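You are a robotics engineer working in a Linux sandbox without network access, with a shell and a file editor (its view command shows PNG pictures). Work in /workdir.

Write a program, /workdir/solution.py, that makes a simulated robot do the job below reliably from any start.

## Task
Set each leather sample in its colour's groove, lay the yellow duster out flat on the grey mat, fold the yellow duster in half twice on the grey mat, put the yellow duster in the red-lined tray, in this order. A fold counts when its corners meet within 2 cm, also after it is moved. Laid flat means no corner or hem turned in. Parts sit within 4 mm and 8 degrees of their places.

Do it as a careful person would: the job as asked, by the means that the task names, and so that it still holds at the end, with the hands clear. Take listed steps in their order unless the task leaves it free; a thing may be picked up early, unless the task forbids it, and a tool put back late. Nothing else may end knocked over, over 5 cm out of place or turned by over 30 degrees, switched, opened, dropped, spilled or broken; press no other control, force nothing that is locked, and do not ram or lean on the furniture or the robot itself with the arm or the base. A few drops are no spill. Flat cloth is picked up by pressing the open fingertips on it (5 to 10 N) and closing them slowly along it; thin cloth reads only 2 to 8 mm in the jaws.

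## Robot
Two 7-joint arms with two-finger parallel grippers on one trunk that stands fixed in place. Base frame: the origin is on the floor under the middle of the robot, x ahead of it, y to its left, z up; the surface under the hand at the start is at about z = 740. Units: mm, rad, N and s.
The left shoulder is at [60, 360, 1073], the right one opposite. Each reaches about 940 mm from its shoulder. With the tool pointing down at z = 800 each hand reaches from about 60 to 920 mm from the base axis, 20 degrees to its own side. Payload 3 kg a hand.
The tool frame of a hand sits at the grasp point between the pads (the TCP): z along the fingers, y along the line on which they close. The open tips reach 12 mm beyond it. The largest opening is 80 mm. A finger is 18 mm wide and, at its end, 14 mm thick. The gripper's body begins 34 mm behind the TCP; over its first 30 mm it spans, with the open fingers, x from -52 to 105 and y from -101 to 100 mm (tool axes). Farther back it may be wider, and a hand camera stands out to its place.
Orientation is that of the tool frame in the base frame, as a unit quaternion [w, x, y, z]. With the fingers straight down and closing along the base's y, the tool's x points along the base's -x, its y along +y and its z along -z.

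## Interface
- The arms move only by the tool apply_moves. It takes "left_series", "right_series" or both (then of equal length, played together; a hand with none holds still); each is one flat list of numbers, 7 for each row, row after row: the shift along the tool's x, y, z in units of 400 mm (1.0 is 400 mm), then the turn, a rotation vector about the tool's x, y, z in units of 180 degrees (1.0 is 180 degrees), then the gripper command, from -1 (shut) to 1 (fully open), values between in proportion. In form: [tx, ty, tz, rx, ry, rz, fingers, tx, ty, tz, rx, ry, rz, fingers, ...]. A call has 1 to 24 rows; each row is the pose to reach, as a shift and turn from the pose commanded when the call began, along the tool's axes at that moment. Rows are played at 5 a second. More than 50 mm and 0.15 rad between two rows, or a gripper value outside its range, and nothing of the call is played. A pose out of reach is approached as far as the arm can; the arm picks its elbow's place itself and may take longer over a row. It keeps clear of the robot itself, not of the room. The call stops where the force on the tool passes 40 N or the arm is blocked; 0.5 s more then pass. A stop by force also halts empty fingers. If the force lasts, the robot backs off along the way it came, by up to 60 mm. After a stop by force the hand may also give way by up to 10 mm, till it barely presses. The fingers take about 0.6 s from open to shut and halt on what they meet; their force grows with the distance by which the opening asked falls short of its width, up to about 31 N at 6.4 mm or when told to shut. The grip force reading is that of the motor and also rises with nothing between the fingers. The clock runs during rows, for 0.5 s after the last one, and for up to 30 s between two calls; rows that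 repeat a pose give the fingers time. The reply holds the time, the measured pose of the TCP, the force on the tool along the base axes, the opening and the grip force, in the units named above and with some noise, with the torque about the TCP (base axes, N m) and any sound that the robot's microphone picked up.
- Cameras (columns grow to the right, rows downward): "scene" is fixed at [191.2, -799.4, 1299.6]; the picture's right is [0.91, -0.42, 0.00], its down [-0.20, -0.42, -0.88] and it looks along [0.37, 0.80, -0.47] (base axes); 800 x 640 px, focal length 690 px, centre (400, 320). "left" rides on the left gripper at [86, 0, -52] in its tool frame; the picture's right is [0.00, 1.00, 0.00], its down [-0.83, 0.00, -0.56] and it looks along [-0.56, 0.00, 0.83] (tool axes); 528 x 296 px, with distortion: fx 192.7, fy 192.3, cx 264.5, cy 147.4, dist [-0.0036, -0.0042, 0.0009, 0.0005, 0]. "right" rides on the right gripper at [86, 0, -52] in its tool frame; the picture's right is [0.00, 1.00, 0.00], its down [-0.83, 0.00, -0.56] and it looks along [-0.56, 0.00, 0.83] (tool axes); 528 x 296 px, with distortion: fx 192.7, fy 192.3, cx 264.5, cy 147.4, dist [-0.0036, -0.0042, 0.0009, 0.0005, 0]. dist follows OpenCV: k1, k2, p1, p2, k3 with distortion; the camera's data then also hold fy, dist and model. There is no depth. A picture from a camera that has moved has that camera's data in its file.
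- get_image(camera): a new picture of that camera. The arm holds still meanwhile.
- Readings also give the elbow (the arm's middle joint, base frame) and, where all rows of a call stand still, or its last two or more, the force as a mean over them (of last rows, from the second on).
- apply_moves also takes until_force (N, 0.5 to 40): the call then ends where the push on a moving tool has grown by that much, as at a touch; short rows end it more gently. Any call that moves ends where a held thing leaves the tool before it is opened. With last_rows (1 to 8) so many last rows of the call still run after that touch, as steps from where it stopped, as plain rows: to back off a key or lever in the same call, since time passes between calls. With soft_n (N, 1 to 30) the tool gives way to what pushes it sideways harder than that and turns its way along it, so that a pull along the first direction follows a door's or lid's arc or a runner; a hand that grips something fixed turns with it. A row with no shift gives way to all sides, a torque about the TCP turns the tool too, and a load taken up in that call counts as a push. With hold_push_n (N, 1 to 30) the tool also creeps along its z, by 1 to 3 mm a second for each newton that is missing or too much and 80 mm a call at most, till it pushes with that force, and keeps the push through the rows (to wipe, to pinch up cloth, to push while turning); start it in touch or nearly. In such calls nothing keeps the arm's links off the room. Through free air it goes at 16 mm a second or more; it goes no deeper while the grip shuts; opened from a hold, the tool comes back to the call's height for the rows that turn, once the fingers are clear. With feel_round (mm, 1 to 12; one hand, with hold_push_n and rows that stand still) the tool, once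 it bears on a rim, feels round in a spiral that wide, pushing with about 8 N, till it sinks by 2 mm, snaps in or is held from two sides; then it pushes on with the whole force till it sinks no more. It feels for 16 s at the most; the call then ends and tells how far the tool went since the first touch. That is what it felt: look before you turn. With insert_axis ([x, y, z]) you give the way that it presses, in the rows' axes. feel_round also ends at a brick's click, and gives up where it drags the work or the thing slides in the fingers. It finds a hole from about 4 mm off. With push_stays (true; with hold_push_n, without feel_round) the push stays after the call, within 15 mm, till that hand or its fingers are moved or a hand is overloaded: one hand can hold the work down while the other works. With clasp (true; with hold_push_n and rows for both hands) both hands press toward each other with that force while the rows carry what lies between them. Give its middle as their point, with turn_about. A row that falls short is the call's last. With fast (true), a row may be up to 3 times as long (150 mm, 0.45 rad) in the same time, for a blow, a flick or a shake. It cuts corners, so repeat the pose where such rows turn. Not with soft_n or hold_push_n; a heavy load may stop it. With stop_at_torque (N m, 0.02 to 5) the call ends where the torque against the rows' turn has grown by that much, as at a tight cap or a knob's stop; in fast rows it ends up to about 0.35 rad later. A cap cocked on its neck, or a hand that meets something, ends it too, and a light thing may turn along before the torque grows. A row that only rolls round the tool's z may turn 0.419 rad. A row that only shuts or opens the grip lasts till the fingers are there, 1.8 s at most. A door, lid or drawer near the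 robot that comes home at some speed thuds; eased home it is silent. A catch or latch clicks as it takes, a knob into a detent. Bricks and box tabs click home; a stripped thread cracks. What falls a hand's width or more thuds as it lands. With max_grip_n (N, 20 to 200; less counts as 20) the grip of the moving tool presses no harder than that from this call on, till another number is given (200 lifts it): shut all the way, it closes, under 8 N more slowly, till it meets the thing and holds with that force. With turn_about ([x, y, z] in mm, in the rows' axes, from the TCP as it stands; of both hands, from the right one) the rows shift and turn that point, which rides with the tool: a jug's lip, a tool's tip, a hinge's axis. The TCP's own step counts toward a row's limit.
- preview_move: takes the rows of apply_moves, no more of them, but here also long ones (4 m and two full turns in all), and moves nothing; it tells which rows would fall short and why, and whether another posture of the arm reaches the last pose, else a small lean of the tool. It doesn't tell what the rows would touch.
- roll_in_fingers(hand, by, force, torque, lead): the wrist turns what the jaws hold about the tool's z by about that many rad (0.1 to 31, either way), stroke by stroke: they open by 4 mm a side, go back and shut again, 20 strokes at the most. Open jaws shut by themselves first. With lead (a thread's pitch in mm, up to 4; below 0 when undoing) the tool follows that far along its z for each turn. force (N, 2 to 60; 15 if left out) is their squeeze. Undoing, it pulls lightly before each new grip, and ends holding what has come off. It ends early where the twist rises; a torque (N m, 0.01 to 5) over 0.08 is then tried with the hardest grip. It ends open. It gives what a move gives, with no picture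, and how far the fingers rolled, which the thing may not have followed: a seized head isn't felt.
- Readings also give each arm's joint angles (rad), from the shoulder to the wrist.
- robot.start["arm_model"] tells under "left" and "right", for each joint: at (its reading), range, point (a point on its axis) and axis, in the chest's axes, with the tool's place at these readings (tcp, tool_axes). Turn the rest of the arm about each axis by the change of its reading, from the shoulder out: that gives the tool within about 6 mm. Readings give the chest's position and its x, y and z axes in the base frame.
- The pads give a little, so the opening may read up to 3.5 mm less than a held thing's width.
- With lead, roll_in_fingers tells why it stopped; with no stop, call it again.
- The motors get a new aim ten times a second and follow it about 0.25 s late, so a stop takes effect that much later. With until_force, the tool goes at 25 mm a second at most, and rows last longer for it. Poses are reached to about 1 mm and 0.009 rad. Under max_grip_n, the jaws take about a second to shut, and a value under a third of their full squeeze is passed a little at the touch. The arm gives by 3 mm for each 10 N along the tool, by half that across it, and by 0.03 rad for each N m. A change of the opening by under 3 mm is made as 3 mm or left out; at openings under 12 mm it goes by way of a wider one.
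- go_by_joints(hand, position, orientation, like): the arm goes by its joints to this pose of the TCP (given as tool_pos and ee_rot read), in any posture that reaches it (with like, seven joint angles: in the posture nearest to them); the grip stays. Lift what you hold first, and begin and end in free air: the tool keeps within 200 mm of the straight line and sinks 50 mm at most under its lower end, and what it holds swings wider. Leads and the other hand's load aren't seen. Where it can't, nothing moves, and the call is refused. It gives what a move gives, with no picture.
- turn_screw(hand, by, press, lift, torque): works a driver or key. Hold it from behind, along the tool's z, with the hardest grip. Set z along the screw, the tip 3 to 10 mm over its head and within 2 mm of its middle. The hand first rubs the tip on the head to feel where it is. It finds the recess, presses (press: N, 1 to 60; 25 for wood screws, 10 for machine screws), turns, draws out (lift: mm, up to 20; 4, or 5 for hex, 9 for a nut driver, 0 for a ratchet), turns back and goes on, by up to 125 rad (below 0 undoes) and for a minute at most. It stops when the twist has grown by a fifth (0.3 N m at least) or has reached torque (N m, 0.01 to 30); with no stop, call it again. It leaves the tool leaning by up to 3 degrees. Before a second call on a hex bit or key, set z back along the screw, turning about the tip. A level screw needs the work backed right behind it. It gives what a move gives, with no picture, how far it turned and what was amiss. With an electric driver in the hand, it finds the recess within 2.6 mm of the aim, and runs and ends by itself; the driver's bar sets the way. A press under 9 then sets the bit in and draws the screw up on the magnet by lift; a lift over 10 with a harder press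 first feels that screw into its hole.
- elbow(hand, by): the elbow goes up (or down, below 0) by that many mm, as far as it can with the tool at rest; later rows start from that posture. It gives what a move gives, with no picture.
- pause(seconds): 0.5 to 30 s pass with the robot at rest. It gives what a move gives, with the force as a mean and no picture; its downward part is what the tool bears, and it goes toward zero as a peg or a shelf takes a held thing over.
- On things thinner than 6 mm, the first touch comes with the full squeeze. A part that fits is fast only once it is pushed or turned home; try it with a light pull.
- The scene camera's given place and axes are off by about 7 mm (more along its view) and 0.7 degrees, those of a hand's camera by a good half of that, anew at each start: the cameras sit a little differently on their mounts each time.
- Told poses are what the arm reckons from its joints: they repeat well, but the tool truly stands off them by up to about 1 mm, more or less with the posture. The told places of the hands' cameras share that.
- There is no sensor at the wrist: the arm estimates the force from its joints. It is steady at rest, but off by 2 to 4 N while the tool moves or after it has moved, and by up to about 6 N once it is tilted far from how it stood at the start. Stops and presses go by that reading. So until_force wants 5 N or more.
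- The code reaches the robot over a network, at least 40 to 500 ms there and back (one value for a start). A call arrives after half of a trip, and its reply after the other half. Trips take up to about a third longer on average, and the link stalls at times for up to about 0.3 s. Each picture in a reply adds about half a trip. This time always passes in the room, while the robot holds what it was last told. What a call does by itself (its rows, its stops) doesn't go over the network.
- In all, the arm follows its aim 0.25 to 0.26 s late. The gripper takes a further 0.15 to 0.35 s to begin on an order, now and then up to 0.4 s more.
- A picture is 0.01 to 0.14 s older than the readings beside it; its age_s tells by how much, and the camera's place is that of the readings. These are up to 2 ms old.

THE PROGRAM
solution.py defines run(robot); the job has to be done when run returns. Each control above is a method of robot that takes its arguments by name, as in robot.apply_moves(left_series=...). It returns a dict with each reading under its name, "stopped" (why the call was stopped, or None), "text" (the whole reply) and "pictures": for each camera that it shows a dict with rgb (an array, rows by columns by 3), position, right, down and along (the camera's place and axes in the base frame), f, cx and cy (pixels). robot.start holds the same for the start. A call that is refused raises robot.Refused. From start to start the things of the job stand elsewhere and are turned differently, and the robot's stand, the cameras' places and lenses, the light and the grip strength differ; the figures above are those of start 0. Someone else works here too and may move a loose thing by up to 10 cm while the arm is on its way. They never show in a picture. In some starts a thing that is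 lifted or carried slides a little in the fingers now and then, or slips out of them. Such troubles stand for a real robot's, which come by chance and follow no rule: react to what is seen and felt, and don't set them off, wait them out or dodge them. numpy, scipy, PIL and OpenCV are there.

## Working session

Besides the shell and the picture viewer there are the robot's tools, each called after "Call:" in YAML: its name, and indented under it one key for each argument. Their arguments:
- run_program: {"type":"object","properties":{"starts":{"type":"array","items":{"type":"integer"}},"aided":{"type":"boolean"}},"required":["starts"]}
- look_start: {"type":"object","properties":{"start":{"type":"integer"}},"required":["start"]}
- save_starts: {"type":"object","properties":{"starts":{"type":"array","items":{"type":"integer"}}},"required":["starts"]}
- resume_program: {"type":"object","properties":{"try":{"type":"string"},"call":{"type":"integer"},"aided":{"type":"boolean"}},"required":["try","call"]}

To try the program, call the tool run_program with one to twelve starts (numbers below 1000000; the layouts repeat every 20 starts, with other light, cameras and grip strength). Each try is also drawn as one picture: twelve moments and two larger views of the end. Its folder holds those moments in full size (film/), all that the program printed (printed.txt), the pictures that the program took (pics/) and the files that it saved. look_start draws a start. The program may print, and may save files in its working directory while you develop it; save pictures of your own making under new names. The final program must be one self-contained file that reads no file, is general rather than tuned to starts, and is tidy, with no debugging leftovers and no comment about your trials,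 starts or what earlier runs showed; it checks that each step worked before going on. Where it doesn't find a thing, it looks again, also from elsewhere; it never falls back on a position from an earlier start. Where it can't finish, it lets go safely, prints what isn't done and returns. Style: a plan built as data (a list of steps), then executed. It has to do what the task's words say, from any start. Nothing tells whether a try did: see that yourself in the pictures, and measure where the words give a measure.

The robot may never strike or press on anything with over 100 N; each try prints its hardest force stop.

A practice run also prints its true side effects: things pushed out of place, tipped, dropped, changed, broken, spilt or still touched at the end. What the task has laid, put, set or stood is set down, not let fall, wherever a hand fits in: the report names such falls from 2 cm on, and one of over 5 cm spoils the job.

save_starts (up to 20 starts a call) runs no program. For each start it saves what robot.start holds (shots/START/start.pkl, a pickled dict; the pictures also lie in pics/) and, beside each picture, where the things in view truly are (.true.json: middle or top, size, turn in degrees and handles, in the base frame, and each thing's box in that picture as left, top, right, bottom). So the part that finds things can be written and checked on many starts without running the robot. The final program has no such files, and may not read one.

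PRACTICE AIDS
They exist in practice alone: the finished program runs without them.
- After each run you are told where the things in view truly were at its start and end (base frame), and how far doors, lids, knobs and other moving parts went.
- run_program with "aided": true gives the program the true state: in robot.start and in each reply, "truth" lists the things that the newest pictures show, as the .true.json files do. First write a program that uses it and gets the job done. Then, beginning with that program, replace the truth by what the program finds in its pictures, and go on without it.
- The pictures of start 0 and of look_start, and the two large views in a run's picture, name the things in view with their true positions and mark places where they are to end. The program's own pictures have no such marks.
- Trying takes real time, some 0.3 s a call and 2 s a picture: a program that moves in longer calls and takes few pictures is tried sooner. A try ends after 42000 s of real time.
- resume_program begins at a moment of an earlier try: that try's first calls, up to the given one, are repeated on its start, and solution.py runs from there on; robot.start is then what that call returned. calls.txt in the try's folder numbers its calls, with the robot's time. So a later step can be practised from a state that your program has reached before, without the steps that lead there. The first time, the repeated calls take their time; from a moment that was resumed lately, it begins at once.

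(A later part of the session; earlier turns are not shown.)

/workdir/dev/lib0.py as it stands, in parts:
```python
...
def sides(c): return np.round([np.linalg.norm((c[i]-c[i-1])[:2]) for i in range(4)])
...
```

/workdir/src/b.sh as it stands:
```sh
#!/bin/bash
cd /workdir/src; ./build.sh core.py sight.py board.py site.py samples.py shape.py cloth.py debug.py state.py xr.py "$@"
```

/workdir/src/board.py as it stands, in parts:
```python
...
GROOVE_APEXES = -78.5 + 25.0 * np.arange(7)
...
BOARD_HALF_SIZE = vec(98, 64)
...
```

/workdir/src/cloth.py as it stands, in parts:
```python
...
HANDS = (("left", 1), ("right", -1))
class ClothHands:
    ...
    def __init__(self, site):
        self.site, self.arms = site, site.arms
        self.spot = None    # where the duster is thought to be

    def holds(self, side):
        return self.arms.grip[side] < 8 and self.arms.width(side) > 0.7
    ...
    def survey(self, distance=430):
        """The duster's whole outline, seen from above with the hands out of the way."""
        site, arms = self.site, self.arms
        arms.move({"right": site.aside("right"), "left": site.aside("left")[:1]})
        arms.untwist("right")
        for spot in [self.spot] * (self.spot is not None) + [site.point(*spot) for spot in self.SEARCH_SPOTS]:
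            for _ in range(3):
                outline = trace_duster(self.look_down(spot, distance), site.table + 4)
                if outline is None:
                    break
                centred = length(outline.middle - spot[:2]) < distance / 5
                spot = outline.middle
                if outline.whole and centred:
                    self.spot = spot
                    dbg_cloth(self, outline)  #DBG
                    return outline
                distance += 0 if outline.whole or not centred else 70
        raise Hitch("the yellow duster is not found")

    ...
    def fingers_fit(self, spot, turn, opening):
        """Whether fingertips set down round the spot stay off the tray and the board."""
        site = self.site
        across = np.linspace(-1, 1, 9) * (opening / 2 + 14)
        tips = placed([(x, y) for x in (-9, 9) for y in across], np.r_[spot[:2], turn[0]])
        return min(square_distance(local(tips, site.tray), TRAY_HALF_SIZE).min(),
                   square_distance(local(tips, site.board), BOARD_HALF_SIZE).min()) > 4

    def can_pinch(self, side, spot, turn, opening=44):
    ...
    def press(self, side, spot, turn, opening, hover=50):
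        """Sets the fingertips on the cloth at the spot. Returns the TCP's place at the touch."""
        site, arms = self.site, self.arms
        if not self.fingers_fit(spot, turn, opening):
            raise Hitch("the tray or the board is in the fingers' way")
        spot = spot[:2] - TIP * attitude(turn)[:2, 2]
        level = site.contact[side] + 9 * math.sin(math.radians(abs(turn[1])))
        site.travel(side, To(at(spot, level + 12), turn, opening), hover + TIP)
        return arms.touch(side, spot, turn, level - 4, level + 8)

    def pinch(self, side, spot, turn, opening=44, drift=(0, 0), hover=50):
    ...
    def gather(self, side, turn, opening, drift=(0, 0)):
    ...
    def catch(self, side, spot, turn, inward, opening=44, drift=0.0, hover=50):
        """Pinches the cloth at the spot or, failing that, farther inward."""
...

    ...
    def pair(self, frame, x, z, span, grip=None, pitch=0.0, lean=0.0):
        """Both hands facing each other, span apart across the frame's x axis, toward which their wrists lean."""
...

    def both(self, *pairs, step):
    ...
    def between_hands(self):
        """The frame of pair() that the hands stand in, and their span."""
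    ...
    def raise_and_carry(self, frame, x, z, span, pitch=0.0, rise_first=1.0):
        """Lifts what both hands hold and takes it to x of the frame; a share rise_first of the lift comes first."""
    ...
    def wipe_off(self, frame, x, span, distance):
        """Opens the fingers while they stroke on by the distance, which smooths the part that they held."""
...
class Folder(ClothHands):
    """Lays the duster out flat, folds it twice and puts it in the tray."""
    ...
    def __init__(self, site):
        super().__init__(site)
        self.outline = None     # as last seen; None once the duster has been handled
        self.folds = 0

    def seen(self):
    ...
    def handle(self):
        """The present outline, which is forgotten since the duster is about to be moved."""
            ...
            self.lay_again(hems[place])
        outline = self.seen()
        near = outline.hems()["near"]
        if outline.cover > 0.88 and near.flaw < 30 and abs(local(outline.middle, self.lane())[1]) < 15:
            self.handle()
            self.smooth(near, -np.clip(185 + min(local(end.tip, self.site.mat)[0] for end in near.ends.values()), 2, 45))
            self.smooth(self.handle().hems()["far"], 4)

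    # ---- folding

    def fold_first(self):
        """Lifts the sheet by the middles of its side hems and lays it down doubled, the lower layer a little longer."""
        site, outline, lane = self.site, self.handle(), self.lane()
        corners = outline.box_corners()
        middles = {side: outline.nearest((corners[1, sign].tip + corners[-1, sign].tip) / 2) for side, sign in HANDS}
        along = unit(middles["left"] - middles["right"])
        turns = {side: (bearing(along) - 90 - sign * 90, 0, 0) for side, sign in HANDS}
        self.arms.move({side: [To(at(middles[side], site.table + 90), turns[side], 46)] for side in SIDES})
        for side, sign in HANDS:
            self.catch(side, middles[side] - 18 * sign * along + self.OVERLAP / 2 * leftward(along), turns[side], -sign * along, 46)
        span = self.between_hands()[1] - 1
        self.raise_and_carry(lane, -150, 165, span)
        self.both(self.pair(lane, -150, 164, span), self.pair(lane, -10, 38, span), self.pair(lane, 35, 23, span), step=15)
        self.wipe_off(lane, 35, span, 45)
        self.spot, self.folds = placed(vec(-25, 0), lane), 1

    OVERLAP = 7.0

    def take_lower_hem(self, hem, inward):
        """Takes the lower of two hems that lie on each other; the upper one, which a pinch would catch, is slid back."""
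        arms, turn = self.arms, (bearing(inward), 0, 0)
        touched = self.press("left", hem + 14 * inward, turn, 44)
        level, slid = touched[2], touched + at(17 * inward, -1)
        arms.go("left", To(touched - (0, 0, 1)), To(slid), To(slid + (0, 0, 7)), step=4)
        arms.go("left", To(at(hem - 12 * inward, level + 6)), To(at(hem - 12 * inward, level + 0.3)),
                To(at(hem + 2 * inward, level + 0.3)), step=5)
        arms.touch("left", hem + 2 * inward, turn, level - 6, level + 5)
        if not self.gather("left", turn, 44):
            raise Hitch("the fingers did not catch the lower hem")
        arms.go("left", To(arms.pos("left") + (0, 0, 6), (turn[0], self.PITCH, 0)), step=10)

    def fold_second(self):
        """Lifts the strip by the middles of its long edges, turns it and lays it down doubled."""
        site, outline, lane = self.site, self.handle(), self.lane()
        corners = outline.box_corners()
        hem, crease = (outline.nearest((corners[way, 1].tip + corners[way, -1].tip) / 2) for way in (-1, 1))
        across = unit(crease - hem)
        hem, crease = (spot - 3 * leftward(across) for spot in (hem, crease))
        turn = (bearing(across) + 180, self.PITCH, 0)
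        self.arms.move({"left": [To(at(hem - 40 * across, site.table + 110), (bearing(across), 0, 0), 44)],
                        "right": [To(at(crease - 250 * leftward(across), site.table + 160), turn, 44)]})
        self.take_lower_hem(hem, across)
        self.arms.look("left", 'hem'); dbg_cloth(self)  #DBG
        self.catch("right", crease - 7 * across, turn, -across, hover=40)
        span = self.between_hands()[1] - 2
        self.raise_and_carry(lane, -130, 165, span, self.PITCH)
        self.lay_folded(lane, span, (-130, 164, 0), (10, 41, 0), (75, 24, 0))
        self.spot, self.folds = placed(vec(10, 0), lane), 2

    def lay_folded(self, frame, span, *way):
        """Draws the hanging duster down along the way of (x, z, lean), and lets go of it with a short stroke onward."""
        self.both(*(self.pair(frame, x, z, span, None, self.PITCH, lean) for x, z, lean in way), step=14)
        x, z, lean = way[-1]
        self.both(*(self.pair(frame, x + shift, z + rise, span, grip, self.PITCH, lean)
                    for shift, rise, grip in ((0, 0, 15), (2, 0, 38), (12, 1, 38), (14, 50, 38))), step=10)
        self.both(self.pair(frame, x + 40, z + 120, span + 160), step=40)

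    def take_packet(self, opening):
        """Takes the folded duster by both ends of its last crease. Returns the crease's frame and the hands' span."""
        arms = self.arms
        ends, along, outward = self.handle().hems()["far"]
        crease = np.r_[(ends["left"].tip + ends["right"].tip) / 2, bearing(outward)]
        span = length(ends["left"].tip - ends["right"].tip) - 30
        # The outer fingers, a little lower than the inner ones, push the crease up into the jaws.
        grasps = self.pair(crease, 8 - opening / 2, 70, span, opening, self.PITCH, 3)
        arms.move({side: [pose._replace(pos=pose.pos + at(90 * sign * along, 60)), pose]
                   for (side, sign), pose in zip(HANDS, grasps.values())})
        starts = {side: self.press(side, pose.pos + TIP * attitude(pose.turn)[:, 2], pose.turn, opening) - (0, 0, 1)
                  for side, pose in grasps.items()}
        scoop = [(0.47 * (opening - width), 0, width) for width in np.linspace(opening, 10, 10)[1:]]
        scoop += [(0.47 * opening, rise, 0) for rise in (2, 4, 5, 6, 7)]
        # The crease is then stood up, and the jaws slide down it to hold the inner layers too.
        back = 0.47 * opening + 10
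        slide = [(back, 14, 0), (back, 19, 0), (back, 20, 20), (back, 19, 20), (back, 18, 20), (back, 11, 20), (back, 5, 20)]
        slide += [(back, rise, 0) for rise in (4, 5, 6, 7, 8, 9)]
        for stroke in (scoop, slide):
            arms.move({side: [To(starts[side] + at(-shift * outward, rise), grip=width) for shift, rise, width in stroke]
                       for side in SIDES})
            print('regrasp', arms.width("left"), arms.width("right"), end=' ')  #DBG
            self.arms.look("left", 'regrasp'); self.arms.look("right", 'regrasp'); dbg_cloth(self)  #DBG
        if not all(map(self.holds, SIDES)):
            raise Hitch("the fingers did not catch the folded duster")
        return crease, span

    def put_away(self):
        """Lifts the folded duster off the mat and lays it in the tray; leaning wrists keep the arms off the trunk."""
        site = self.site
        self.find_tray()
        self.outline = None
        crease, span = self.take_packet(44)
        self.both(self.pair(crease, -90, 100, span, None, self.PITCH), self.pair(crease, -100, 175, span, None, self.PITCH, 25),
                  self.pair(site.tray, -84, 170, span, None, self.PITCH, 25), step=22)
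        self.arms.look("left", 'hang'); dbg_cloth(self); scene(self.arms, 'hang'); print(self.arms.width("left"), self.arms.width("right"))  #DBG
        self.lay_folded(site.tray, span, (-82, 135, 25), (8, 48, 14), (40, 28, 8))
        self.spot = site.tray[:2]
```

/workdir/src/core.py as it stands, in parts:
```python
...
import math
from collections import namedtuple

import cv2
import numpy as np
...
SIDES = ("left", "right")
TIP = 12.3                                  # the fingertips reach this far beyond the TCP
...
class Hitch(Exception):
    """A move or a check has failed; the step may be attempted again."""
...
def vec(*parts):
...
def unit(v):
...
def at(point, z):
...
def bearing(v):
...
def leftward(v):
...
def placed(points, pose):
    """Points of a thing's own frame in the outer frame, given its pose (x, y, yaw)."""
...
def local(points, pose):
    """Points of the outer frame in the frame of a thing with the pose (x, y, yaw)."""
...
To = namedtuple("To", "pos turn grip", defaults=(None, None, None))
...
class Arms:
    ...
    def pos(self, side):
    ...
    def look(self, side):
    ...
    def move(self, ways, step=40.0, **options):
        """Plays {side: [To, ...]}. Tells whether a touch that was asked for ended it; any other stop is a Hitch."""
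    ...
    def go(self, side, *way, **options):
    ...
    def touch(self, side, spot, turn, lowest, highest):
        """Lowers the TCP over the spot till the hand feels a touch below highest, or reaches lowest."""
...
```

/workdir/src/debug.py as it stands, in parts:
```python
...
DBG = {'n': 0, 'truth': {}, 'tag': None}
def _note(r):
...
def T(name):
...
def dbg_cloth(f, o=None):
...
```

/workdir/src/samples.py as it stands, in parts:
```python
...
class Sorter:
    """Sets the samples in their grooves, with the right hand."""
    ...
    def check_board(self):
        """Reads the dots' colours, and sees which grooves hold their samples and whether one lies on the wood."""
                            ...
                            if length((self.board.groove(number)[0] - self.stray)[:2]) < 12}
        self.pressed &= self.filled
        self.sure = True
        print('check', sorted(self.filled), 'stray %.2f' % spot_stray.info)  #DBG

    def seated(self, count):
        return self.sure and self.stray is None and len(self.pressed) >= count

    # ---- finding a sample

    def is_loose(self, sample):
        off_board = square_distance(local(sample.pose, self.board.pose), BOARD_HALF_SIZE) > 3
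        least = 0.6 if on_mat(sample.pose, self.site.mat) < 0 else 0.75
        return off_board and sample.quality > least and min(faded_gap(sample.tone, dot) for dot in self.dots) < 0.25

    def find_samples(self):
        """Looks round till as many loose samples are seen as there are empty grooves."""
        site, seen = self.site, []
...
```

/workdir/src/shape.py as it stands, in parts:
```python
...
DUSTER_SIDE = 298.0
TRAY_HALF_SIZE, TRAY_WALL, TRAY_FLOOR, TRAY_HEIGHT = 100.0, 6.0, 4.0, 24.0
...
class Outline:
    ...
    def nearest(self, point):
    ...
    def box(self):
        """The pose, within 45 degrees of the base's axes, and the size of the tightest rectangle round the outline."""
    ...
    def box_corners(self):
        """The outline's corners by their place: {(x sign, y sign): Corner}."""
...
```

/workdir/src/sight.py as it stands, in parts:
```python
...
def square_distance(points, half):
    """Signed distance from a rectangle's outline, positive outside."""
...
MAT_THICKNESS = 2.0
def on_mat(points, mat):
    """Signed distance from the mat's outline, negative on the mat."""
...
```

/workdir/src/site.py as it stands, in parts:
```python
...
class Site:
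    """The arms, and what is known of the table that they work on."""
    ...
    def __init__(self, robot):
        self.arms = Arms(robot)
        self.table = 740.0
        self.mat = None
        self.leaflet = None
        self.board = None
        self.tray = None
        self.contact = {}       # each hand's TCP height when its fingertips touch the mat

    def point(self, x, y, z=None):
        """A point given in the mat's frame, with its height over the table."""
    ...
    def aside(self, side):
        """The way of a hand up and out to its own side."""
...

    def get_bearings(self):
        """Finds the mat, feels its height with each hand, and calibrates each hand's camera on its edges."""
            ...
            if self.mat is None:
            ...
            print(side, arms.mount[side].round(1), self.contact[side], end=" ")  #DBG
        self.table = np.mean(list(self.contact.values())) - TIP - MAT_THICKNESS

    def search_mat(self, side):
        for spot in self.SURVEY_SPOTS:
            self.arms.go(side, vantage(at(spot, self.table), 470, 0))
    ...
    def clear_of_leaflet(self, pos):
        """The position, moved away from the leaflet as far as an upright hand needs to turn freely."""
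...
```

View /workdir/v/t.png

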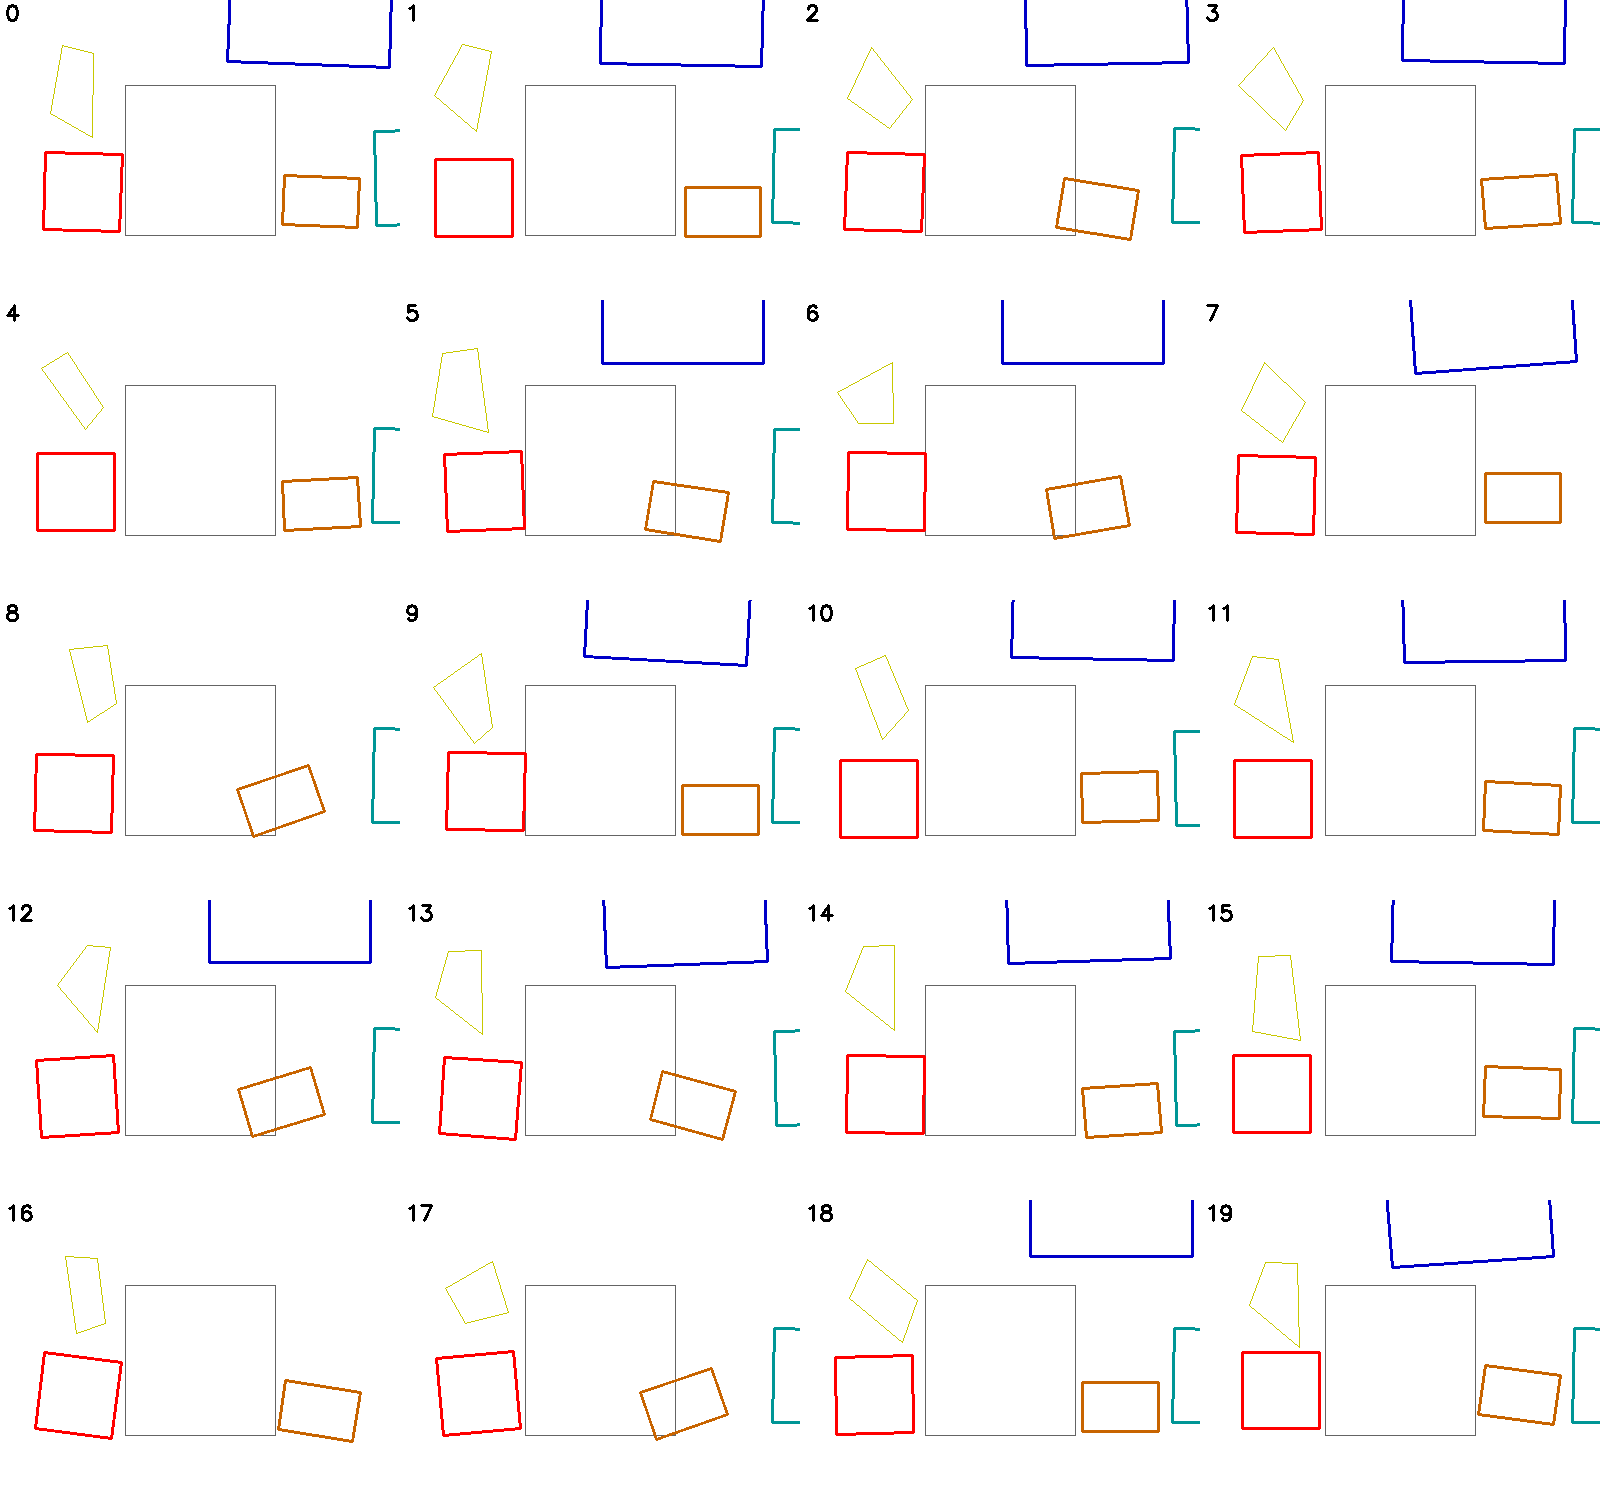

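```bash
cd /workdir/src; cp cloth.py cloth_v1.bak; python3 - <<'E'
s=open('cloth.py').read()
def rep(a,b):
    global s
    assert s.count(a)==1,(s.count(a),a); s=s.replace(a,b)
rep('''        """Whether fingertips set down round the spot stay off the tray and the board."""''','''        """Whether fingertips set down round the spot stay off the tray's walls and the board."""''')
rep('''        return min(square_distance(local(tips, site.tray), TRAY_HALF_SIZE).min(),
                   square_distance(local(tips, site.board), BOARD_HALF_SIZE).min()) > 4
''','''        walls = np.abs(square_distance(local(tips, site.tray), TRAY_HALF_SIZE - TRAY_WALL / 2)) - TRAY_WALL / 2
        return min(walls.min(), square_distance(local(tips, site.board), BOARD_HALF_SIZE).min()) > 4
''')
rep('''        level = site.contact[side] + 9 * math.sin(math.radians(abs(turn[1])))
''','''        level = site.contact[side] + 9 * math.sin(math.radians(abs(turn[1])))
        if square_distance(local(spot, site.tray), TRAY_HALF_SIZE) < 0:
            level += TRAY_FLOOR
''')
a=s.index('    # ---- folding'); b=s.index('    def lay_folded')
s=s[:a]+'''    # ---- folding

    def lies_folded(self, folds):
        """Whether the duster has been folded that often, and no layer or corner stands out from the others."""
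        if self.folds != folds:
            return False
        outline = self.seen()
        excess = np.sort(outline.box()[1]) - DUSTER_SIDE * vec(0.5, 1 / folds)
        return excess.max() < 30 and excess.min() > -20 and outline.cover * 2 ** folds > 0.85

    def is_folded(self, folds):
        return self.lies_folded(folds) and on_mat(self.seen().points, self.site.mat).max() < 25

    def is_put_away(self):
        return self.lies_folded(2) and square_distance(local(self.seen().points, self.site.tray), TRAY_HALF_SIZE).max() < -2

    def fold_first(self):
        """Lifts the sheet by the middles of its side hems, and draws it down doubled till the hems trail behind."""
        site, outline, lane = self.site, self.handle(), self.lane()
        corners = outline.box_corners()
        middles = {side: outline.nearest((corners[1, sign].tip + corners[-1, sign].tip) / 2) for side, sign in HANDS}
        along = unit(middles["left"] - middles["right"])
        turns = {side: (bearing(along) - 90 - sign * 90, 0, 0) for side, sign in HANDS}
        self.arms.move({side: [To(at(middles[side], site.table + 90), turns[side], 46)] for side in SIDES})
        # The far half will be the lower layer, which has the longer way round the crease.
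        for side, sign in HANDS:
            self.catch(side, middles[side] - 18 * sign * along + 5 * leftward(along), turns[side], -sign * along, 46)
        span = self.between_hands()[1] - 1
        self.raise_and_carry(lane, -190, 165, span)
        self.both(*(self.pair(lane, x, z, span) for x, z in ((-190, 164), (-175, 142), (-45, 40), (65, 23))), step=15)
        self.wipe_off(lane, 65, span, 45)
        self.spot, self.folds = placed(vec(12, 0), lane), 1

    def take_lower_hem(self, side, hem, inward):
        """Takes the lower of two hems that lie on each other; the upper one, which a pinch would catch, is slid back."""
        arms, turn = self.arms, (bearing(inward), 0, 0)
        touched = self.press(side, hem + 14 * inward, turn, 44)
        level, slid = touched[2], touched + at(17 * inward, -1)
        print('top z%.1f' % (level - self.site.contact[side]), end=' ')  #DBG
        arms.go(side, To(touched - (0, 0, 1)), To(slid), To(slid + (0, 0, 7)), step=4)
        arms.go(side, To(at(hem - 12 * inward, level + 6)), To(at(hem - 12 * inward, level + 0.3)),
                To(at(hem + 2 * inward, level + 0.3)), step=5)
        arms.touch(side, hem + 2 * inward, turn, level - 6, level + 5)
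        if not self.gather(side, turn, 44):
            raise Hitch("the fingers did not catch the lower hem")
        arms.go(side, To(arms.pos(side) + (0, 0, 6), (turn[0], self.PITCH, 0)), step=10)

    def fold_second(self):
        """Lifts the strip by the middles of its long edges, turns it and lays it down doubled."""
        site, outline, lane = self.site, self.handle(), self.lane()
        corners = outline.box_corners()
        hem, crease = (outline.nearest((corners[way, 1].tip + corners[way, -1].tip) / 2) for way in (-1, 1))
        across = unit(crease - hem)
        (near, sign), (far, _) = HANDS if crease[1] < 25 else HANDS[::-1]
        ahead = sign * leftward(across)
        hem, crease = (spot - 3 * ahead for spot in (hem, crease))
        turn = (bearing(across) + sign * 180, self.PITCH, 0)
        self.arms.move({near: [To(at(hem - 40 * across, site.table + 110), (bearing(across), 0, 0), 44)],
                        far: [To(site.clear_of_leaflet(at(crease - 250 * ahead, site.table + 160)), turn, 44)]})
        self.take_lower_hem(near, hem, across)
        self.arms.look(near, 'hem'); dbg_cloth(self)  #DBG
        self.catch(far, crease - 7 * across, turn, -across, hover=40)
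        span = self.between_hands()[1] - 2
        self.raise_and_carry(lane, -130, 165, span, self.PITCH)
        self.lay_folded(lane, span, (-130, 164, 0), (10, 41, 0), (75, 24, 0))
        self.spot, self.folds = placed(vec(10, 0), lane), 2

'''+s[b:]
rep('''        self.outline = None
        crease, span = self.take_packet(44)''','''        crease, span = self.take_packet(44)''')
rep("(-82, 135, 25), (8, 48, 14), (40, 28, 8))","(-78, 135, 25), (12, 48, 14), (46, 28, 8))")
rep('''            self.arms.look("left", 'regrasp'); self.arms.look("right", 'regrasp'); dbg_cloth(self)  #DBG
''','''        self.arms.look("left", 'regrasp'); self.arms.look("right", 'regrasp'); dbg_cloth(self)  #DBG
''')
rep('''        site, arms = self.site, self.arms
        holding = [side''','''        site, arms = self.site, self.arms
        self.outline = None
        holding = [side''')
rep('''        self.spot = None    # where the duster is thought to be
''','''        self.spot = None        # where the duster is thought to be
        self.outline = None     # as last seen; None once the duster has been handled
''')
rep('''        self.outline = None     # as last seen; None once the duster has been handled
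        self.folds = 0
''','''        self.folds = 0
''')
open('cloth.py','w').write(s)

s=open('site.py').read()
rep('''    def get_bearings(self):''','''    def stand_back(self):
        """Raises both hands and takes them to their sides."""
        self.arms.move({side: self.aside(side) for side in SIDES})

    def has_bearings(self):
        return self.calibrated

    def get_bearings(self):''')
rep('''- TIP - MAT_THICKNESS

''','''- TIP - MAT_THICKNESS
        self.calibrated = True

''')
rep('''touch the mat
''','''touch the mat
        self.calibrated = False
''')
open('site.py','w').write(s)
s=open('samples.py').read()
rep('''    # ---- finding a sample
''','''    def still_seated(self):
        self.arms.move({"left": self.site.aside("left")})
        self.check_board()
        return self.seated(len(GROOVE_APEXES))

    # ---- finding a sample
''')
open('samples.py','w').write(s)
s=open('core.py').read()
rep('from collections import namedtuple\n','from collections import namedtuple\nfrom functools import partial\n')
open('core.py','w').write(s)
E
cat > plan.py <<'E'


# ---------------------------------------------------------------- the plan

# A step's act is repeated, at most so many attempts, till its done holds; let_go frees the hands after a hitch.
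# A step that builds on the one before it goes back to that one if its result has been lost.
Step = namedtuple("Step", "goal done act let_go attempts builds_on", defaults=(False,))


def build_plan(site, sorter, folder):
    samples = len(GROOVE_APEXES)
    return [
        Step("find the grey mat", site.has_bearings, site.get_bearings, site.stand_back, 4),
        *(Step(f"set leather sample {count} of {samples} in its groove",
               partial(sorter.seated, count), sorter.set_next, sorter.let_go, 8) for count in range(1, samples + 1)),
        Step("lay the duster out flat on the mat", folder.is_flat, folder.spread, folder.let_go, 30),
        Step("fold the duster in half", partial(folder.is_folded, 1), folder.fold_first, folder.let_go, 8, True),
        Step("fold the duster in half again", partial(folder.is_folded, 2), folder.fold_second, folder.let_go, 7, True),
        Step("put the duster in the red-lined tray", folder.is_put_away, folder.put_away, folder.let_go, 6, True),
        Step("see that the samples still sit in their grooves", sorter.still_seated, sorter.set_next, sorter.let_go, 4),
    ]


def persist(action):
    """Carries out a move to safety, and takes it up again if it is stopped."""
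    for _ in range(3):
        try:
            return action()
        except Hitch as hitch:
            print(f"While letting go: {hitch}")


def execute(plan):
    """Works through the plan, and returns the steps that are not done."""
    left, index = [step.attempts for step in plan], 0
    while index < len(plan):
        step = plan[index]
        try:
            if step.done():
                index += 1
                continue
            if left[index] and step.builds_on and not plan[index - 1].done():
                index -= 1
                continue
            if left[index]:
                print('\n>>', step.goal[:28], end=': ')  #DBG
                step.act()
        except Hitch as hitch:
            print(f"Could not {step.goal} yet: {hitch}")
            persist(step.let_go)
        if not left[index]:
            break
        left[index] -= 1
    return plan[index:]


def run(robot):
    site = Site(robot)
    undone = execute(build_plan(site, Sorter(site), Folder(site)))
    persist(site.stand_back)
    for step in undone:
        print(f"Not done: {step.goal}")
    if not undone:
        print("The job is done.")
E
cat > x10.py <<'E'
def run(robot):
  try:
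    _note(robot.start)
    site = Site(robot); fo = Folder(site); so = Sorter(site)
    plan = build_plan(site, so, fo)
    execute(plan[:1])
    B = T('grooved'); site.board = vec(*B['centre'][:2], B['yaw'])
    print(execute([s._replace(attempts=n) for s, n in zip(plan[8:12], (8, 1, 1, 1))])[:1] and 'UNDONE')
    c = np.array(T('yellow')['own_corners']); print(local(c, site.tray).round().tolist())
  except Exception as e: print(traceback.format_exc()[-400:])
  print(site.arms.reading['time_s'], round(_time.time() - _T0))
E
sed -i 's/cloth.py debug.py/cloth.py plan.py debug.py/' b.sh; ./b.sh x10.py
```

```text
built
```

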